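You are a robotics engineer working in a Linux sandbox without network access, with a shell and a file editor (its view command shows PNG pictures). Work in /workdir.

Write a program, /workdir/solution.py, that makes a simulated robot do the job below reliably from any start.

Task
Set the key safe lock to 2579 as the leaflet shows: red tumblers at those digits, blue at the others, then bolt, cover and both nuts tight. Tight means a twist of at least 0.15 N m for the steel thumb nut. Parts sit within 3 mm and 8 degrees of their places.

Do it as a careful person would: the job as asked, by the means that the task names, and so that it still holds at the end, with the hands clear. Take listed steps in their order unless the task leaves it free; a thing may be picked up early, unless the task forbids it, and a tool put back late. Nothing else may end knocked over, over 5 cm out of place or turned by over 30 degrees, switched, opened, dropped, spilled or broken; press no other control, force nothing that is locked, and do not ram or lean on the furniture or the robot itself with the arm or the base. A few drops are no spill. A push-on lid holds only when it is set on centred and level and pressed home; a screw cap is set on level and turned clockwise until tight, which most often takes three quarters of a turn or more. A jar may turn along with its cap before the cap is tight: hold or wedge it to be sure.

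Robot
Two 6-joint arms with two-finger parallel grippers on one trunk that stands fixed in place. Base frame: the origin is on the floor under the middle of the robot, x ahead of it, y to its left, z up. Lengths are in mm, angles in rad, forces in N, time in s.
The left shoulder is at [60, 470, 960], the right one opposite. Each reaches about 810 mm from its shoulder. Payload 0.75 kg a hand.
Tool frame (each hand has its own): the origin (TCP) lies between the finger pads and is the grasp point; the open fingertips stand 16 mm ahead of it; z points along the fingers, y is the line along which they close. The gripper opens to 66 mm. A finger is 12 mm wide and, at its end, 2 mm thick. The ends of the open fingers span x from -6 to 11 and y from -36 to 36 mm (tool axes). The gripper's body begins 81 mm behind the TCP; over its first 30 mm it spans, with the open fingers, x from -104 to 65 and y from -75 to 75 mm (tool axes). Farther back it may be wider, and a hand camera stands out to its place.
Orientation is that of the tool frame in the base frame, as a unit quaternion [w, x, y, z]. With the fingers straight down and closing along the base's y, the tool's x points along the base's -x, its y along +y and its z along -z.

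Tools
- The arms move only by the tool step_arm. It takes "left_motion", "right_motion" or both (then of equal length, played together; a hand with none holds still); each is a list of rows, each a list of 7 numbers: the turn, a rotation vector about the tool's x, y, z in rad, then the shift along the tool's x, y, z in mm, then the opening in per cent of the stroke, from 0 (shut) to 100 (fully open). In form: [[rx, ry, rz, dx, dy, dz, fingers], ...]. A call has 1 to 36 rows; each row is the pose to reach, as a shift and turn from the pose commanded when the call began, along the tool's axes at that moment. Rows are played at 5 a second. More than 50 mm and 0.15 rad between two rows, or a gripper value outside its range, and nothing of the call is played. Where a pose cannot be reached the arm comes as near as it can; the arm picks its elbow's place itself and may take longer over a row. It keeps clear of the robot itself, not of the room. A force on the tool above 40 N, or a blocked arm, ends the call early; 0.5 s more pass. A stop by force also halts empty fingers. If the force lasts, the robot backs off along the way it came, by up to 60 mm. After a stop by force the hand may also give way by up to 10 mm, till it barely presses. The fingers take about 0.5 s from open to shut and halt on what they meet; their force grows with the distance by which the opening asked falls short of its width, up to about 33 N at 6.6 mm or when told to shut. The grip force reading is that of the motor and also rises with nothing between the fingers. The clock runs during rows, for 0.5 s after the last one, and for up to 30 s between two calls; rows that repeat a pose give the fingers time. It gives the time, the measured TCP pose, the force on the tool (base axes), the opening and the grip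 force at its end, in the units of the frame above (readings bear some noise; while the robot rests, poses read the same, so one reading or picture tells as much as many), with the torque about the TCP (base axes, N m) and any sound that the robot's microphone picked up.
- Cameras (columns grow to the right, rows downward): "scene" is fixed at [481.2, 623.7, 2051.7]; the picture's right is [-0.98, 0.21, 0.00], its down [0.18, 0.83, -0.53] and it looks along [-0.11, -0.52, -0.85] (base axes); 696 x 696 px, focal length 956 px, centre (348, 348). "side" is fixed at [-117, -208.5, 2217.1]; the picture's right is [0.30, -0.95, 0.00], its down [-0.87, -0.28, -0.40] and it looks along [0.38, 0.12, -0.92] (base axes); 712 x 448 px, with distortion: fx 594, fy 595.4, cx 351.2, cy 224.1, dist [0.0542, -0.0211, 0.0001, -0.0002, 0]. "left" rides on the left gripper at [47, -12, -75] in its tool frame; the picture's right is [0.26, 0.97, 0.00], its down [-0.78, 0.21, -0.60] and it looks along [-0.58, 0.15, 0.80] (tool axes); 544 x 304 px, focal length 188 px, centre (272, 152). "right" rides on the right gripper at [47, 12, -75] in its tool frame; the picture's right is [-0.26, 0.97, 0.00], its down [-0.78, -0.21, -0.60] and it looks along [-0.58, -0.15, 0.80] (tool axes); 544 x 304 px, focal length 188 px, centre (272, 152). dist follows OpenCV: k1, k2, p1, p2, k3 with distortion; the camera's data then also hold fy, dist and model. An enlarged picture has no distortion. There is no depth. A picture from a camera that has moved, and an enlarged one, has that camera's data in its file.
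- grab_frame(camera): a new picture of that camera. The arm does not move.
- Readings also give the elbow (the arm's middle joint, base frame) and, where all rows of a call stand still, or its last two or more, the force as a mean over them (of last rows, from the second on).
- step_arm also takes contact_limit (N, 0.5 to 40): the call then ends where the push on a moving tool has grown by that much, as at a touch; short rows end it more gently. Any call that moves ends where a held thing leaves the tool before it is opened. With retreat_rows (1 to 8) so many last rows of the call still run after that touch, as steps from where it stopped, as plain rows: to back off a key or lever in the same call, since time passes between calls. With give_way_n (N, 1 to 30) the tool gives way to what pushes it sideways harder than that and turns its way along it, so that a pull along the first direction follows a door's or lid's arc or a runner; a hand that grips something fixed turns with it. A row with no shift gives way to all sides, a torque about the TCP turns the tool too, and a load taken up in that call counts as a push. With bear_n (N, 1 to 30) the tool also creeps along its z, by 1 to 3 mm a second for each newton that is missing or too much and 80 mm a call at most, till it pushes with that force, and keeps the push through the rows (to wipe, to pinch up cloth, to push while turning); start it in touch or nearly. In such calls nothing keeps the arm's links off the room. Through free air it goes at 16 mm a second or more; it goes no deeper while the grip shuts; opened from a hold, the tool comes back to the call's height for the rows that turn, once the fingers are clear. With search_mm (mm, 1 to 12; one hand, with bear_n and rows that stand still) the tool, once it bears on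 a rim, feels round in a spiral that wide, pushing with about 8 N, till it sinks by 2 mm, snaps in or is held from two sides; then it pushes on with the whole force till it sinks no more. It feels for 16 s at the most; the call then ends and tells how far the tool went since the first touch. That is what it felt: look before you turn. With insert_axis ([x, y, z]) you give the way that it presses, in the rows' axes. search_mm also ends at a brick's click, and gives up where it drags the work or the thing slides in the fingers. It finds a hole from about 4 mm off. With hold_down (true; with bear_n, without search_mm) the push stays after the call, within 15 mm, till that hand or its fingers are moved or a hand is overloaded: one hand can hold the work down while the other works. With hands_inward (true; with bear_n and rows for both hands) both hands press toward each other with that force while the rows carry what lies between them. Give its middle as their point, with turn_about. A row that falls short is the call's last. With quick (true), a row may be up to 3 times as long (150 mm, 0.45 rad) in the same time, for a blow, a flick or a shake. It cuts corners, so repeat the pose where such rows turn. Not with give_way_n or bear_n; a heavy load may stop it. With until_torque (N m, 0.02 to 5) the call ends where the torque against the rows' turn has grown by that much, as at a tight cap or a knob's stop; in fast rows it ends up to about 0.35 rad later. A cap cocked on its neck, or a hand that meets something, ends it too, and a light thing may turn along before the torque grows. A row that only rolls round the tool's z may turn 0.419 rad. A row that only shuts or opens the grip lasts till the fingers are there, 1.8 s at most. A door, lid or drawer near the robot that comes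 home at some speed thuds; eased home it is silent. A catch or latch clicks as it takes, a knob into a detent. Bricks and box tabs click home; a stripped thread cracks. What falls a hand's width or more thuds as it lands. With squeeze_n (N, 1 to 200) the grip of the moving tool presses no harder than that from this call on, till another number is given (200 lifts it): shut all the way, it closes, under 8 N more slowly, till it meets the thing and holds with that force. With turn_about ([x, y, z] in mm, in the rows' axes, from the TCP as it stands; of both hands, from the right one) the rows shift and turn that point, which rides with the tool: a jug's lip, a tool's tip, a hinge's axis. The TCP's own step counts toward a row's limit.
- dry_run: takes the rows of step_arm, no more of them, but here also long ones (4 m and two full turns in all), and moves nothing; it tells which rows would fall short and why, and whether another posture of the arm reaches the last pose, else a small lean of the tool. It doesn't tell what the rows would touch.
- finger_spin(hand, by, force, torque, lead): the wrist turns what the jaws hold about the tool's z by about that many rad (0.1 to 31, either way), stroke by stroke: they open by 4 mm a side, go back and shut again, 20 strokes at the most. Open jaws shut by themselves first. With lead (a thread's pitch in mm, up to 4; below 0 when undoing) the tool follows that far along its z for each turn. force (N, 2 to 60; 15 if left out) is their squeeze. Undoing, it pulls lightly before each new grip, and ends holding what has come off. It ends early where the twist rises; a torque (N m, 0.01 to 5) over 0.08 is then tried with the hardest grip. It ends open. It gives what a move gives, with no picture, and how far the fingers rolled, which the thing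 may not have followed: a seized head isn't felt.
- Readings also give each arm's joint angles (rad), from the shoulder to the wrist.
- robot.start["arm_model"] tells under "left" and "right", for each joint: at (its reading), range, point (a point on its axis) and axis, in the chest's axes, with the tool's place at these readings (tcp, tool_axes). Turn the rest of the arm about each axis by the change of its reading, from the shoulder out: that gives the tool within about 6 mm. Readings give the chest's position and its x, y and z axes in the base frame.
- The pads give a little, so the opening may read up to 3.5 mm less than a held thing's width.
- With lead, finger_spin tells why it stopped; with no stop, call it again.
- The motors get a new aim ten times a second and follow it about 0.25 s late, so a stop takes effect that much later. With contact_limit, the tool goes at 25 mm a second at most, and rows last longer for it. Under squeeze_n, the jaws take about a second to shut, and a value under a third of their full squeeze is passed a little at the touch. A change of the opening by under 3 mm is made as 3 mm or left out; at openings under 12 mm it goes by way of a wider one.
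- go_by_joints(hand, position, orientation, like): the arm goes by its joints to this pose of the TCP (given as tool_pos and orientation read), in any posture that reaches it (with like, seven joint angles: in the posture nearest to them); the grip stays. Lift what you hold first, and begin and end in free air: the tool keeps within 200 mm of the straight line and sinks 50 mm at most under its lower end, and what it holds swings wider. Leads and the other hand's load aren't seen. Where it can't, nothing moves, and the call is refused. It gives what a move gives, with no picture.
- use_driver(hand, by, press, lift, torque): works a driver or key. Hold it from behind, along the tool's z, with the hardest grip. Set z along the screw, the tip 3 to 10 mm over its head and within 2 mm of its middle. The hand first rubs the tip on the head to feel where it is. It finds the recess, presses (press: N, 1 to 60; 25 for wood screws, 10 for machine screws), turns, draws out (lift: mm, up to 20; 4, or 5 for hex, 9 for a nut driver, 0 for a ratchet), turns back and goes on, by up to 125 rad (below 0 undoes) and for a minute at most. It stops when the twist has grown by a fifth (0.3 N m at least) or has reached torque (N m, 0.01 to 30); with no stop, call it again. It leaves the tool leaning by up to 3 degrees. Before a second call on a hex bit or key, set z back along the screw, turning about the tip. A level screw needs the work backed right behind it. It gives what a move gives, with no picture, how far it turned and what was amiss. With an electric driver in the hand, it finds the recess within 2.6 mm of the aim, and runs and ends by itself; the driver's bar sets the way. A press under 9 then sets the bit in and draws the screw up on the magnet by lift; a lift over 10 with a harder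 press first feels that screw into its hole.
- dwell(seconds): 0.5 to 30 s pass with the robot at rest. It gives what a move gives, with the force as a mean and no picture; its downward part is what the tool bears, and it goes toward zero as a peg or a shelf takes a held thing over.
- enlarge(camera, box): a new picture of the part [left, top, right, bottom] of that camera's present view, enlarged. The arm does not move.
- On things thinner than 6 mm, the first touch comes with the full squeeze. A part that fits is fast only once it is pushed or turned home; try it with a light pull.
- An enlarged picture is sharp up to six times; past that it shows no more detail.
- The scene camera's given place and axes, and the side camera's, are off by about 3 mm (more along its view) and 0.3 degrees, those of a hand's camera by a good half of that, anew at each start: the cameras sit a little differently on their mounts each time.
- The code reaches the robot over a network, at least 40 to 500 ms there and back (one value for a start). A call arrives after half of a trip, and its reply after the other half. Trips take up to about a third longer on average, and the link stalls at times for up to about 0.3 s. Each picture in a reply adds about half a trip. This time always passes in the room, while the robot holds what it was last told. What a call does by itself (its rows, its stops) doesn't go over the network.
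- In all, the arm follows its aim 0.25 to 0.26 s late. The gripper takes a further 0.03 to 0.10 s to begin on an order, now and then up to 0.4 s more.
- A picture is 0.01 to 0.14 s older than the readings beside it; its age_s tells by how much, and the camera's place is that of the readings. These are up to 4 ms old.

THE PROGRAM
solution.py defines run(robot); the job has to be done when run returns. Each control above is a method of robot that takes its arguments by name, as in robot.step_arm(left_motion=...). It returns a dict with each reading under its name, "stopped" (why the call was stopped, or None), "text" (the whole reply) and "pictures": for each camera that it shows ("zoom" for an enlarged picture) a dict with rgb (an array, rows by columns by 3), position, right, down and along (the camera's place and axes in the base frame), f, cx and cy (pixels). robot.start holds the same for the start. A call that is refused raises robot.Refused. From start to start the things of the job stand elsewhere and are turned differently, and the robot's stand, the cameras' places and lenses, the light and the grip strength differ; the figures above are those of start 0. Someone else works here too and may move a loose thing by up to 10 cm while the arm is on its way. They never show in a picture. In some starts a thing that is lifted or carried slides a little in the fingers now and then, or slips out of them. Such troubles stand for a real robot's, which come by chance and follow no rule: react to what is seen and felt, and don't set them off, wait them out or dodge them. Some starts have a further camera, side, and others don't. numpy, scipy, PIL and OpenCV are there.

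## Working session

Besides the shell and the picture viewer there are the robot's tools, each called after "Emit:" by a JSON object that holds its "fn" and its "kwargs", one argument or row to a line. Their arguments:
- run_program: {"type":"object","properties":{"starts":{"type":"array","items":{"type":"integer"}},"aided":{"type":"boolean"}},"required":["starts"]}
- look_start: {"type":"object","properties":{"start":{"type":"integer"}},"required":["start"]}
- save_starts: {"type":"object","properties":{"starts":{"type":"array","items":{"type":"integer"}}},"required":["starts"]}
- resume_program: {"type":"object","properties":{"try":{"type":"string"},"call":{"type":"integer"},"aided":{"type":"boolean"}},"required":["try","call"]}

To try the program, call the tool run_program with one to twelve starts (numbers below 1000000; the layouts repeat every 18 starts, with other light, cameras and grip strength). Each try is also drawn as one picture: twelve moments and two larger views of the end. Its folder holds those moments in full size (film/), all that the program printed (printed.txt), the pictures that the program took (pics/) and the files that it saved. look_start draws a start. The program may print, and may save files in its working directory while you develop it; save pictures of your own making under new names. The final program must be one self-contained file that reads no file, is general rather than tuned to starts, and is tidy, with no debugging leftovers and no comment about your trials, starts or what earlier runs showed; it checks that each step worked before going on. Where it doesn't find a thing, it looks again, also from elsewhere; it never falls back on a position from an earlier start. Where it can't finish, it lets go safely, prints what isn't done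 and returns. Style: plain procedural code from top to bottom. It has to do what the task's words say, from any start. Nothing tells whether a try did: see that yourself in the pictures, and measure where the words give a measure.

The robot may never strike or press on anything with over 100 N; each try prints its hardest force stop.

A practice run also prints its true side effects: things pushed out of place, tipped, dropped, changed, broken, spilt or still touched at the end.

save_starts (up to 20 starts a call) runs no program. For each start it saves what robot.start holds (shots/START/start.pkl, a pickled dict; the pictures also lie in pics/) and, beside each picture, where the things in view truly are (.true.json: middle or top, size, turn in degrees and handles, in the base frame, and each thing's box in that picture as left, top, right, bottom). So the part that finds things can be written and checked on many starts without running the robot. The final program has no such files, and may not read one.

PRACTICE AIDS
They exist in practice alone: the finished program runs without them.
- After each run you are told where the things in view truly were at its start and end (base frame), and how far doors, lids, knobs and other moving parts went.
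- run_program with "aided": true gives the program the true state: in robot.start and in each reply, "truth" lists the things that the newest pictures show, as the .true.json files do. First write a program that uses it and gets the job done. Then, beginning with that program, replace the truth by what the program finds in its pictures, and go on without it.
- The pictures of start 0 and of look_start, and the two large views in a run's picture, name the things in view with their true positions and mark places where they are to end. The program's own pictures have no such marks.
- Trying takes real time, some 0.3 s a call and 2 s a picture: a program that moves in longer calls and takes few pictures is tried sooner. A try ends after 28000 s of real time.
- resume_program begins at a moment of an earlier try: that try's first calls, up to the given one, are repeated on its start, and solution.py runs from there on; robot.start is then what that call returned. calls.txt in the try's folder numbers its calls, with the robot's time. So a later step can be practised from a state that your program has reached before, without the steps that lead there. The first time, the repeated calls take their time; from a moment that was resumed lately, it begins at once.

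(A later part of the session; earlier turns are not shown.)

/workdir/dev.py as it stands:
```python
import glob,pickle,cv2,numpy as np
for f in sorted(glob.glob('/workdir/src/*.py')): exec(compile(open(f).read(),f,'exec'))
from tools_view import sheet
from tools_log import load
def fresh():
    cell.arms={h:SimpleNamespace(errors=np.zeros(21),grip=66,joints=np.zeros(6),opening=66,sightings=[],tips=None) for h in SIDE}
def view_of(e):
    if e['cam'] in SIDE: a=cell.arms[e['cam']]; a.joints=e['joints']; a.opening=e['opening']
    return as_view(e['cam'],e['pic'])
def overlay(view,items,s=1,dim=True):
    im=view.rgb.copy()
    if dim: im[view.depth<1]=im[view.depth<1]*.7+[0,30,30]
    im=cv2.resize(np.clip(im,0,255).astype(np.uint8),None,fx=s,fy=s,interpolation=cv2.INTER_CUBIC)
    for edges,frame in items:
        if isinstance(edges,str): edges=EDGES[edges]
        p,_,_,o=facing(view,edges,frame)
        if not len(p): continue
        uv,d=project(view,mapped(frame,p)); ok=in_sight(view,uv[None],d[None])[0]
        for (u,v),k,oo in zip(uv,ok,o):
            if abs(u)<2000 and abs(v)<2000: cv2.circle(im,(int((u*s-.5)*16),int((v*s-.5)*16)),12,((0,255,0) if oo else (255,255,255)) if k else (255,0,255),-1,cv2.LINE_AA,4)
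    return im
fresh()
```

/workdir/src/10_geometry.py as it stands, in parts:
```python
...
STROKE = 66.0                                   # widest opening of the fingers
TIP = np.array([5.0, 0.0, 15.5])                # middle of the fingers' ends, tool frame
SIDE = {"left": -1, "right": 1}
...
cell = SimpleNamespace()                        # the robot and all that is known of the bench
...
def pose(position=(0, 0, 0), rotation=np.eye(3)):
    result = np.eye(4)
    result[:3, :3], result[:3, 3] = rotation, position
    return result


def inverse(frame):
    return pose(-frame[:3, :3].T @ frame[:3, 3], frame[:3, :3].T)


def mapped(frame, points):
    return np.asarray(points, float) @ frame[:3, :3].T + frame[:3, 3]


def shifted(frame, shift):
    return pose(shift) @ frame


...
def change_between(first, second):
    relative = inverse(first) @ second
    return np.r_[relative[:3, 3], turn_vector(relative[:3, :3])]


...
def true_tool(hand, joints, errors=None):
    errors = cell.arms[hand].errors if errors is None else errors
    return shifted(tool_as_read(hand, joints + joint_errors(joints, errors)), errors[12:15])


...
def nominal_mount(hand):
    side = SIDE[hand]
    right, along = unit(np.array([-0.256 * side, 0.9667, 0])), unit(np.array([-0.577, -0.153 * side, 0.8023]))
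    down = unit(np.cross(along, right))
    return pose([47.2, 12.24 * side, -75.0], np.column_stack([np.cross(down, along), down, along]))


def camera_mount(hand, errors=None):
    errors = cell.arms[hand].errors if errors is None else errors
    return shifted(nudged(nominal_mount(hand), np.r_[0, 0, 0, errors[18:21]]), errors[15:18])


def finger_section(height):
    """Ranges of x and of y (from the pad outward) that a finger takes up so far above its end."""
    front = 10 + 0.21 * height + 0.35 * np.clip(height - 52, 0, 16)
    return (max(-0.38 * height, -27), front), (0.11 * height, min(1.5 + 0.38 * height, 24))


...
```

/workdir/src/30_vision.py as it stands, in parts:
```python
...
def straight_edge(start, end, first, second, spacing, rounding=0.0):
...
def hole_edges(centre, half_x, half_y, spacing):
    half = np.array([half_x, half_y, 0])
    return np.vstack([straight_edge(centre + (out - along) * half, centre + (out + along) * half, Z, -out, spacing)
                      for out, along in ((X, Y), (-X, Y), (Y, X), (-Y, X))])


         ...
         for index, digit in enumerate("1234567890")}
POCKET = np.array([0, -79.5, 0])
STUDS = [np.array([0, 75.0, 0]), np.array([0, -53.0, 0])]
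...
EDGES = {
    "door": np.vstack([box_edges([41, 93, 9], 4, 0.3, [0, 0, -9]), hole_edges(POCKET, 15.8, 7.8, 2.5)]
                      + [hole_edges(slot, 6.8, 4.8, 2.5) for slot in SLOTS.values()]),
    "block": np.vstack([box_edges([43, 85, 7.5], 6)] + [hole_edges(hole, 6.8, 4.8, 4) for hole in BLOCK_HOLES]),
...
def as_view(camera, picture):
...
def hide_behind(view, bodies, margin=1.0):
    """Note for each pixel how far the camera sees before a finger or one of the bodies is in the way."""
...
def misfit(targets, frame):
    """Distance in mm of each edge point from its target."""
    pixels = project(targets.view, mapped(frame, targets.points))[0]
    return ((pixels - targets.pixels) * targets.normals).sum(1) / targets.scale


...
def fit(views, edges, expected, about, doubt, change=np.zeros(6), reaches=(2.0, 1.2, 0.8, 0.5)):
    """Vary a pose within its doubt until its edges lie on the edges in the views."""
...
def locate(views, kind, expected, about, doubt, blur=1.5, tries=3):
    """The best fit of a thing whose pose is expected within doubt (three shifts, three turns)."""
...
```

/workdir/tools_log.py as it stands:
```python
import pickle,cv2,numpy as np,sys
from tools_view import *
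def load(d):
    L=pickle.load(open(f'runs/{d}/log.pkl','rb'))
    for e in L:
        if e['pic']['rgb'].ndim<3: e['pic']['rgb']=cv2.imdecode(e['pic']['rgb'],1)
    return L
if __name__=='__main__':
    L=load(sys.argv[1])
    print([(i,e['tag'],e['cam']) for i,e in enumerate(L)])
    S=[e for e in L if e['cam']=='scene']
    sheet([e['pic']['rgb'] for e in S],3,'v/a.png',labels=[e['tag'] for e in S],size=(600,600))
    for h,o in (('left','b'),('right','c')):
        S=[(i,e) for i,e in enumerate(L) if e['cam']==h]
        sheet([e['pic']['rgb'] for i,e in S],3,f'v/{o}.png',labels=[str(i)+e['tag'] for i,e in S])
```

View /workdir/v/a.png

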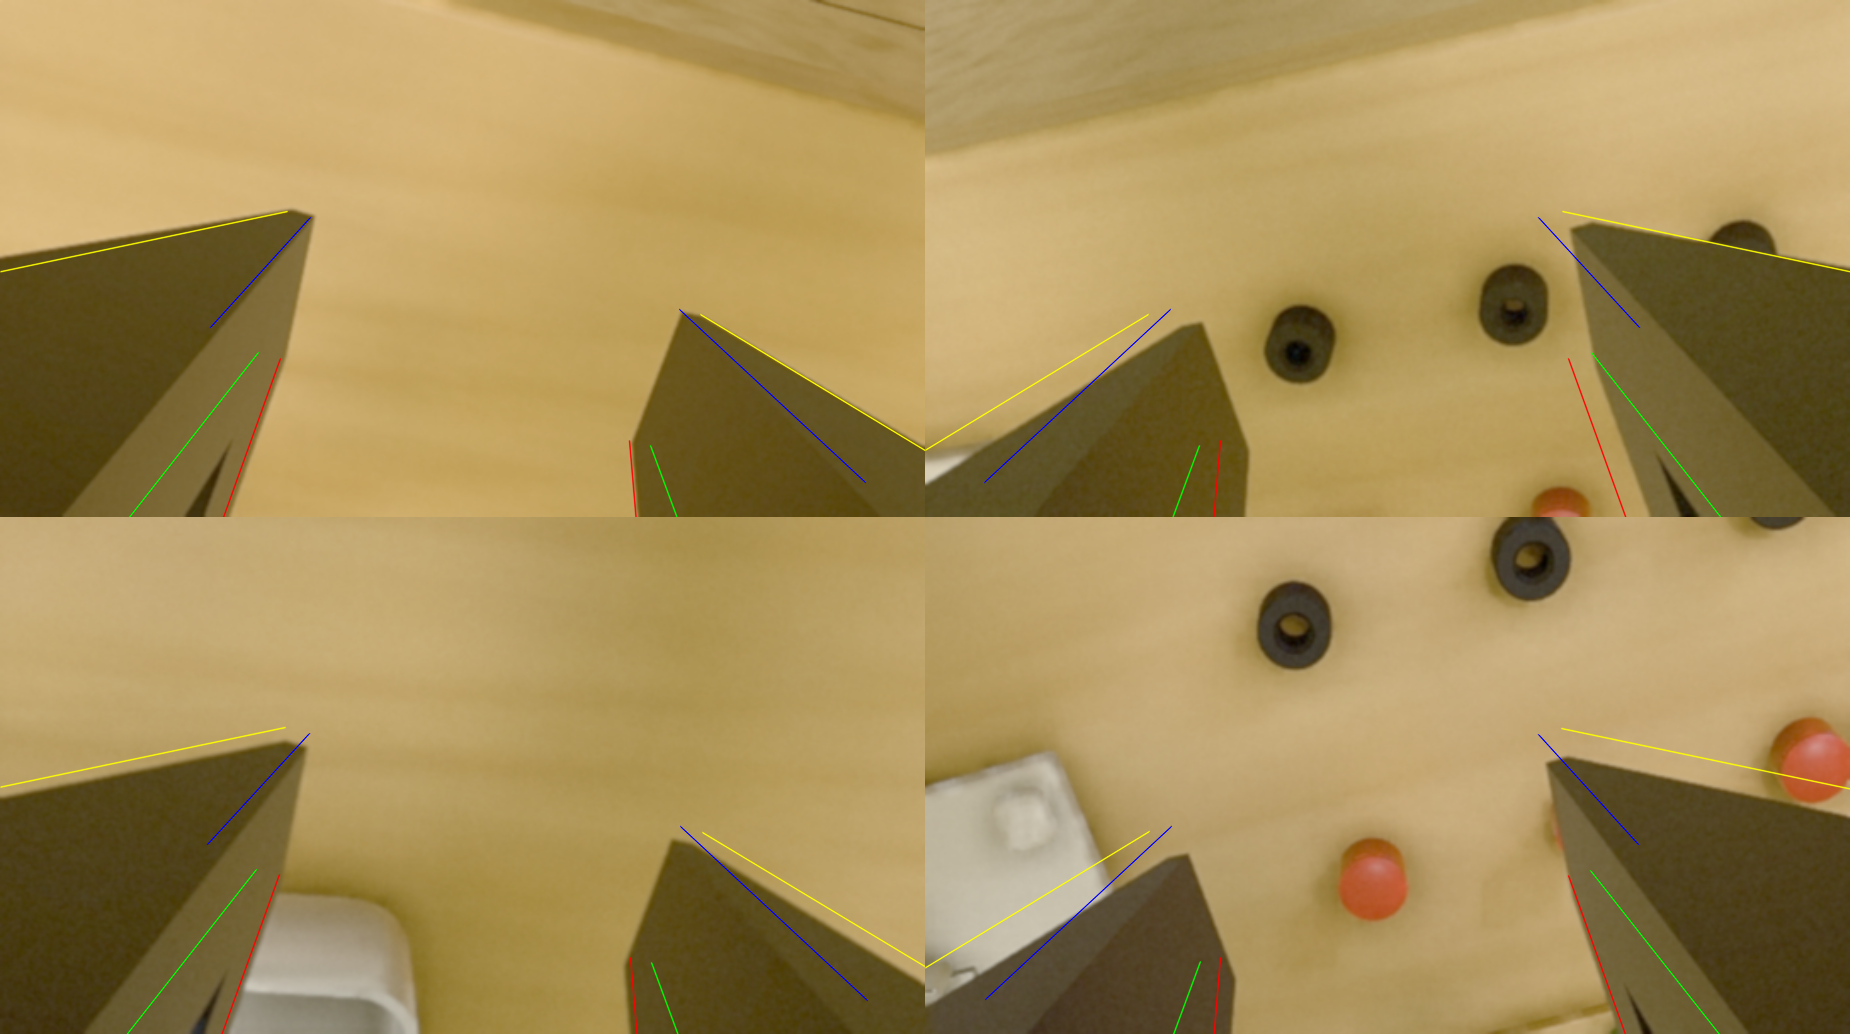

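```bash
cd /workdir; python - <<'E'
s=open('src/30_vision.py').read()
s=s.replace("POCKET = np.array([0, -79.5, 0])","POCKET = np.array([0, -79.0, 0])")
s=s.replace("hole_edges(POCKET, 15.8, 7.8, 2.5)]","hole_edges(POCKET, 15.4, 7.4, 2.5)]").replace("hole_edges(slot, 6.8, 4.8, 2.5)","hole_edges(slot, 6.4, 4.4, 2.5)")
s=s.replace("""    half = np.array([half_x, half_y, 0])
    return""","""    half, centre = np.array([half_x, half_y, 0]), centre - 0.2 * Z
    return""")
open('src/30_vision.py','w').write(s)
E
python t6.py | grep -v pos
cat > t8.py <<'E'
from dev import *
np.set_printoptions(precision=2,suppress=True,linewidth=160)
def finger_edges(opening,p):
    E=[]
    for s in(-1,1):
        y=opening/2+p[0]
        a,b=np.array([p[1],s*y,15.5]),np.array([p[2],s*y,15.5])
        for u,w in((a,b),(a,a+24*np.array([-p[3],s*p[4],-1])),(b+[0,s*p[5],0],b+[0,s*p[5],0]+30*np.array([p[6],s*p[7],-1]))):
            E.append(straight_edge(u,w,X,-X,1.0))
    E=np.vstack(E); return E
V=[]
for d in sorted(glob.glob('shots/*/start.pkl')):
    st=pickle.load(open(d,'rb'))
    for h in SIDE:
        cell.arms[h].opening=st[h+'_opening']; V.append(as_view(h,st['pictures'][h]))
for run in ('008_start22','008_start26'):
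    V+=[view_of(e) for e in load(run) if e['tag']=='fingers']
for v in V: v.depth=np.full_like(v.depth,1e4); v.frame=nominal_mount(v.camera)
p=np.array([0,0,10,.38,.11,1.5,.21,.38])
for it in range(4):
    C=[];A=[];B=[]
    for v in V:
        E=finger_edges(v.opening,p)
        doubt=np.array([2,2,2,.003,.003,.003])
        r=fit([v],E,np.eye(4),v.frame,doubt,reaches=(4,3,2,1,.7))
        C.append(np.r_[(inverse(r.frame)@v.frame)[:3,3]-v.frame[:3,3],r.share,SIDE[v.camera]])
        t=r.found[0]
        if len(t.points)!=len(E) or r.share<.8: continue
        e=misfit(t,r.frame); J=[]
        for i in range(8):
            q=p.copy(); q[i]+=1e-3; t.points=finger_edges(v.opening,q)[:,:3]
            J.append((misfit(t,r.frame)-e)/1e-3)
        t.points=E[:,:3]; J=np.array(J).T
        K=np.array([(misfit(t,shifted(r.frame,d*.01))-e)/.01 for d in np.eye(3)]).T
        w=t.trust/(1+(e/.2)**2)*t.scale**.5
        P=np.eye(len(e))-(K*w[:,None])@np.linalg.pinv(K*w[:,None])
        A.append(P@(J*w[:,None])); B.append(P@(e*w))
    C=np.array(C); A=np.vstack(A); B=np.concatenate(B)
    print(p.round(3),len(B),'rms',B.std().round(3))
    for s in(-1,1): print('  ',s,C[C[:,4]==s].mean(0),C[C[:,4]==s].std(0),C[:,3].min())
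    p=p-np.linalg.solve(A.T@A+np.diag([3,3,3,1,1,3,1,1.]),A.T@B)
print(C[-8:])
E
python t8.py
```

```text
outer x -1.0 crease 531 -0.03  iqr 0.16
outer x -1.0 sil 567 0.04  iqr 0.14
outer x 1.0 crease 86 -0.01  iqr 0.13
outer x 1.0 sil 752 -0.02  iqr 0.17
outer y -1.0 sil 263 -0.02  iqr 0.15
outer y 1.0 crease 45 0.02  iqr 0.09
outer y 1.0 sil 320 -0.02  iqr 0.18
pocket x -1.0 crease 27 -0.09  iqr 0.35
pocket x -1.0 sil 80 0.09  iqr 0.52
pocket x 1.0 crease 66 -0.14  iqr 0.56
pocket x 1.0 sil 34 0.05  iqr 0.21
pocket y -1.0 crease 173 0.09  iqr 0.39
pocket y -1.0 sil 13 -0.09  iqr 0.04
pocket y 1.0 sil 220 -0.08  iqr 0.47
slot x -1.0 -1.0 crease 127 -0.26  iqr 0.23
slot x -1.0 -1.0 sil 396 0.07  iqr 0.43
slot x -1.0 1.0 crease 69 -0.13  iqr 0.17
slot x -1.0 1.0 sil 421 0.16  iqr 0.50
slot x 1.0 -1.0 crease 332 -0.04  iqr 0.26
slot x 1.0 -1.0 sil 169 -0.01  iqr 0.22
slot x 1.0 1.0 crease 356 -0.07  iqr 0.42
slot x 1.0 1.0 sil 90 0.11  iqr 0.27
slot y -1.0 -1.0 crease 365 0.14  iqr 0.41
slot y -1.0 -1.0 sil 275 -0.00  iqr 0.30
slot y -1.0 1.0 crease 329 0.10  iqr 0.33
slot y -1.0 1.0 sil 252 -0.01  iqr 0.22
slot y 1.0 -1.0 crease 195 0.01  iqr 0.30
slot y 1.0 -1.0 sil 451 -0.01  iqr 0.26
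slot y 1.0 1.0 crease 170 0.03  iqr 0.31
slot y 1.0 1.0 sil 417 -0.08  iqr 0.40
[ 0.    0.   10.    0.38  0.11  1.5   0.21  0.38] 6348 rms 0.087
   -1 [ 0.59 -0.07 -0.26  0.97 -1.  ] [1.3  0.86 1.91 0.11 0.  ] 0.42773994214144867
   1 [ 1.09 -0.12 -0.07  0.95  1.  ] [1.47 1.01 2.61 0.09 0.  ] 0.42773994214144867
[0.02 0.07 9.93 0.35 0.1  1.67 0.21 0.4 ] 6486 rms 0.077
   -1 [ 0.68 -0.04 -0.3   0.98 -1.  ] [1.25 0.85 1.91 0.08 0.  ] 0.5490805081108979
   1 [ 1.19 -0.16 -0.11  0.96  1.  ] [1.48 1.01 2.58 0.08 0.  ] 0.5490805081108979Traceback (most recent call last):
  File "/workdir/t8.py", line 32, in <module>
    J.append((misfit(t,r.frame)-e)/1e-3)
              ~~~~~~^^^^^^^^^^^
  File "/workdir/src/30_vision.py", line 235, in misfit
    return ((pixels - targets.pixels) * targets.normals).sum(1) / targets.scale
             ~~~~~~~^~~~~~~~~~~~~~~~
ValueError: operands could not be broadcast together with shapes (138,2) (136,2) 
```

```bash
cd /workdir; python - <<'E'
s=open('src/10_geometry.py').read()
s=s.replace("TIP = np.array([5.0, 0.0, 15.5]) ","TIP = np.array([4.1, 0.0, 15.5]) ")
s=s.replace("""    front = 10 + 0.21 * height + 0.35 * np.clip(height - 52, 0, 16)
    return (max(-0.38 * height, -27), front), (0.11 * height, min(1.5 + 0.38 * height, 24))""","""    front = 9.05 + 0.21 * height + 0.35 * np.clip(height - 52, 0, 16)
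    return (max(-0.85 - 0.35 * height, -28), front), (0.1 * height, min(1.65 + 0.4 * height, 24))""")
open('src/10_geometry.py','w').write(s)
E
cat > src/35_calibrate.py <<'E'


# ---------------------------------------------------------------- learning where the hands truly are

ERROR_DOUBT = np.r_[[0.04] * 6, [0.015] * 6, 8, 8, 3, [2.0] * 3, [0.004] * 3]
FINGER_ENDS = np.array([[TIP[0], sign * STROKE / 2, TIP[2]] for sign in (-1, 1)])


def finger_edges(opening):
    def corner(sign, height, front, outer):
        xs, ys = finger_section(height)
        return [xs[front], sign * (opening / 2 + ys[outer]), TIP[2] - height]

    lines = (((0, 0, 0), (0, 1, 0)), ((0, 0, 0), (24, 0, 0)), ((0, 1, 1), (30, 1, 1)))
    return np.vstack([straight_edge(corner(sign, *start), corner(sign, *end), X, -X, 1.0)
                      for sign in (-1, 1) for start, end in lines])


def note_fingers(view):
    """Measure where the fingers stand before their camera. Returns whether they were made out."""
    view.depth = np.full_like(view.depth, 1e4)
    tool, doubt = view.frame @ inverse(camera_mount(view.camera)), np.r_[[2.0] * 3, [0.003] * 3]
    found = max((fit([view], finger_edges(view.opening), tool, view.frame, doubt, np.r_[across, down, 0, 0, 0, 0],
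                     (3, 2, 1, 0.7)) for across, down in product((-2, 0, 2), repeat=2)), key=lambda f: f.length)
    if found.share > 0.7:
        cell.arms[view.camera].finger_ends = mapped(inverse(view.frame) @ found.frame, FINGER_ENDS)
    return found.share > 0.7


def note_door(view, frame):
    """Keep where the door appears from this posture, and how surely, to calibrate the arm by."""
    found = fit([view], EDGES["door"], frame, frame, np.r_[[5.0] * 3, [0.05] * 3], reaches=(1.2, 0.8, 0.6))
    if found.length > 150:
        spread = np.linalg.inv(found.information + np.diag([0.04] * 3 + [400] * 3)) + np.diag([0.1] * 3 + [4e-6] * 3)
        cell.arms[view.camera].sightings.append((view.joints, inverse(view.frame) @ found.frame,
                                                 np.linalg.cholesky(np.linalg.inv(spread)).T))


def calibrate(hand):
    """Fit the arm's errors so that all its sightings of the door and of its fingers agree."""
    arm = cell.arms[hand]

    def disagreement(scaled):
        errors = scaled * ERROR_DOUBT
        mount = camera_mount(hand, errors)
        parts = [weights @ change_between(seen, inverse(true_tool(hand, joints, errors) @ mount) @ cell.door.frame)
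                 for joints, seen, weights in arm.sightings]
        if arm.finger_ends is not None:
            parts.append(((mapped(inverse(mount), FINGER_ENDS) - arm.finger_ends) / [0.2, 0.2, 0.4]).ravel())
        return np.concatenate([scaled, *parts])

    arm.errors = ERROR_DOUBT * least_squares(disagreement, arm.errors / ERROR_DOUBT, loss="soft_l1", f_scale=2.0,
                                             max_nfev=8).x
E
sed -i 's/tips=None/finger_ends=None/' dev.py
cat > t9.py <<'E'
from dev import *
import time
np.set_printoptions(precision=2,suppress=True,linewidth=170)
def resid(h,S):
    a=cell.arms[h]
    return np.array([change_between(seen,inverse(true_tool(h,j)@camera_mount(h))@cell.door.frame) for j,seen,w in S])*[1,1,1,57.3,57.3,57.3]
CAL={}
for run,D in (('008_start22',(423,-46)),('008_start26',(373,4))):
    L=load(run); fresh()
    cell.door=SimpleNamespace(kind='door',frame=pose([*D,931]))
    v=view_of(L[3]); r=locate([v],'door',cell.door.frame,cell.door.frame,[8,8,.01,1e-4,1e-4,.01],2); cell.door.frame=r.frame; print(r.frame[:3,3],r.share)
    for h in SIDE:
        print(note_fingers(view_of([e for e in L if e['cam']==h and e['tag']=='fingers'][0]))); calibrate(h)
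        for e in L:
            if e['tag'] in('door',) and e['cam']==h:
                v=view_of(e); hide_behind(v,[]); n=len(cell.arms[h].sightings)
                r=locate([v],'door',cell.door.frame,v.frame,np.array([5,5,5,.05,.05,.05])/(1+min(n,2)),2.5,5)
                note_door(v,r.frame); print('  pre',resid(h,cell.arms[h].sightings[-1:])[0],'%.2f'%r.share,end=''); t=time.time(); calibrate(h); print(' %.2fs'%(time.time()-t))
        print(resid(h,cell.arms[h].sightings)); e=cell.arms[h].errors
        print(h,'off',e[:6]*1e3,'sag',e[6:12]*1e3,'base',e[12:15],'cam',e[15:18],e[18:]*1e3)
    CAL[run]=(cell.door.frame,{h:cell.arms[h].errors for h in SIDE})
pickle.dump(CAL,open('v/cal.pkl','wb'))
E
python t9.py
```

```text
[417.43 -53.35 931.  ] 0.9537099369499542
True
  pre [ -6.66 -12.35  -0.55  -0.36  -1.4   -1.53] 0.98 0.08s
  pre [-0.59  0.47 -0.39  0.14 -0.58  0.09] 0.99 0.09s
  pre [-1.25 -2.08 -0.02 -0.17  0.43 -0.39] 0.98 0.10s
  pre [ 0.5   0.29 -0.33  0.07 -0.07  0.09] 0.98 0.09s
  pre [-1.55 -0.96 -1.5  -0.25 -0.21 -0.03] 0.99 0.15s
  pre [ 1.17 -1.03 -3.12  0.1   0.26 -0.2 ] 0.97 0.16s
  pre [-0.28 -0.11  0.26 -0.25  0.95 -0.12] 0.83 0.12s
[[ 0.03  0.1   0.22 -0.04 -0.08  0.09]
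 [-0.2   0.3   0.43 -0.1  -0.1   0.08]
 [-0.17 -0.37  0.02  0.09 -0.   -0.09]
 [ 0.37  0.12 -0.17  0.08 -0.05  0.12]
 [ 0.12 -0.13 -0.78 -0.11 -0.59 -0.02]
 [ 0.74 -0.59 -0.56 -0.16 -0.01 -0.23]
 [-0.12  0.03  0.07 -0.14  0.9  -0.07]]
left off [  1.87   3.87  20.75  -9.39 -22.22 -25.12] sag [ -0.    -1.43 -17.76   0.64   7.02  -0.  ] base [-9.34 -8.23 -1.1 ] cam [-1.65  0.02  0.54] [ 1.71 -1.94 -2.81]
True
  pre [ 6.49 -6.47 10.5  -3.6  -4.98  2.39] 0.97 0.05s
  pre [ 2.78 -3.83 -3.51 -2.73 -2.54  0.49] 1.00 0.08s
  pre [-0.63 -0.43  0.1  -0.28 -0.48  0.06] 1.00 0.09s
  pre [-0.12 -0.32 -0.58 -0.17 -0.57 -0.18] 0.96 0.09s
  pre [-0.55  0.73 -0.25  0.14  0.06 -0.07] 0.99 0.16s
  pre [ 1.38  0.51 -0.93 -0.14  0.16  0.04] 0.96 0.22s
  pre [ 0.73  0.25  0.3  -0.05 -0.06 -0.11] 1.00 0.17s
[[-0.1  -0.17  0.05  0.3  -0.26  0.13]
 [-0.06 -0.18  0.33 -0.03  0.23 -0.02]
 [-0.29 -0.12  0.04  0.01 -0.22  0.1 ]
 [-0.11 -0.22 -0.49 -0.08 -0.4  -0.1 ]
 [-0.32  0.41 -0.17  0.06 -0.09 -0.09]
 [ 0.82  0.02 -0.2  -0.05  0.07  0.05]
 [ 0.39  0.22  0.11 -0.07  0.01 -0.08]]
right off [ 31.19  14.51   5.4  -95.01   7.35  -8.85] sag [ 0.   -4.43 -0.09  4.82 -1.    0.  ] base [-0.14 -5.41  1.58] cam [-0.16 -2.1   0.28] [1.77 4.16 2.62]
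[373.57  -2.18 931.  ] 0.9684101208459216
True
  pre [13.39  7.69 -0.6   5.23 -1.83 -2.87] 0.98 0.07s
  pre [-6.7  -2.39 -3.96  3.16  0.49 -2.77] 0.95 0.10s
  pre [ 2.87 -3.5  -1.52  0.51 -0.33 -0.43] 0.96 0.15s
  pre [-0.02 -1.39  0.7  -0.24  0.13 -0.05] 0.99 0.16s
  pre [ 0.97  0.33 -0.08 -0.03  0.2  -0.1 ] 0.96 0.16s
  pre [ 1.06 -0.01  0.09  0.18 -0.56  0.05] 0.99 0.19s
  pre [ 0.04 -0.11  0.34 -0.17 -0.36 -0.03] 0.98 0.17s
[[ 0.06  0.14 -0.02 -0.15  0.54 -0.01]
 [-1.    0.16 -0.53  0.02  0.53  0.23]
 [-0.2   0.04 -0.43 -0.07 -0.12 -0.27]
 [ 0.28 -0.25  0.4   0.02  0.28  0.06]
 [-0.01 -0.05 -0.03 -0.04  0.2  -0.07]
 [ 0.44 -0.15  0.06  0.11 -0.33  0.02]
 [ 0.04 -0.07  0.26 -0.13 -0.28 -0.03]]
left off [ 16.19  16.58   3.96 -72.6   55.44 -62.99] sag [ -0.    -4.   -11.65   3.28  -0.88   0.  ] base [  7.82 -10.35  -1.43] cam [ 0.9  -0.32 -0.61] [-7.23 -0.05  0.39]
True
  pre [  0.3  -14.12  -1.49  -0.74   2.59  -0.69] 0.95 0.07s
  pre [-0.64 -0.4  -1.17  0.04  0.57  0.09] 0.98 0.11s
  pre [-0.49 -0.86  0.54  0.56  0.44  0.03] 0.94 0.13s
  pre [ 0.56 -0.33 -0.31  0.16 -0.13  0.06] 0.97 0.13s
  pre [-0.16 -0.1  -0.09  0.07  0.47 -0.02] 0.93 0.16s
  pre [-0.28  0.51 -0.64 -0.38  0.85 -0.01] 0.97 0.15s
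  pre [-0.52  0.58 -0.4  -0.22  0.72  0.07] 0.99 0.21s
[[-0.01  0.13  0.39 -0.12 -0.32 -0.08]
 [-0.09 -0.03 -0.17 -0.16 -0.2   0.02]
 [ 0.15 -0.21  0.52  0.37  0.1   0.01]
 [ 0.26 -0.14 -0.18  0.08 -0.14  0.03]
 [ 0.08 -0.12  0.15  0.28  0.25  0.01]
 [-0.12  0.2  -0.46 -0.2   0.47 -0.  ]
 [-0.26  0.19 -0.3  -0.1   0.34  0.  ]]
right off [-9.44  2.08  8.19 34.23 34.52 10.75] sag [-0.   -2.24 -4.04 -1.13  2.97  0.  ] base [ 8.93 -8.96 -0.97] cam [ 1.34  0.24 -0.98] [-1.47 -2.42 -0.33]
```

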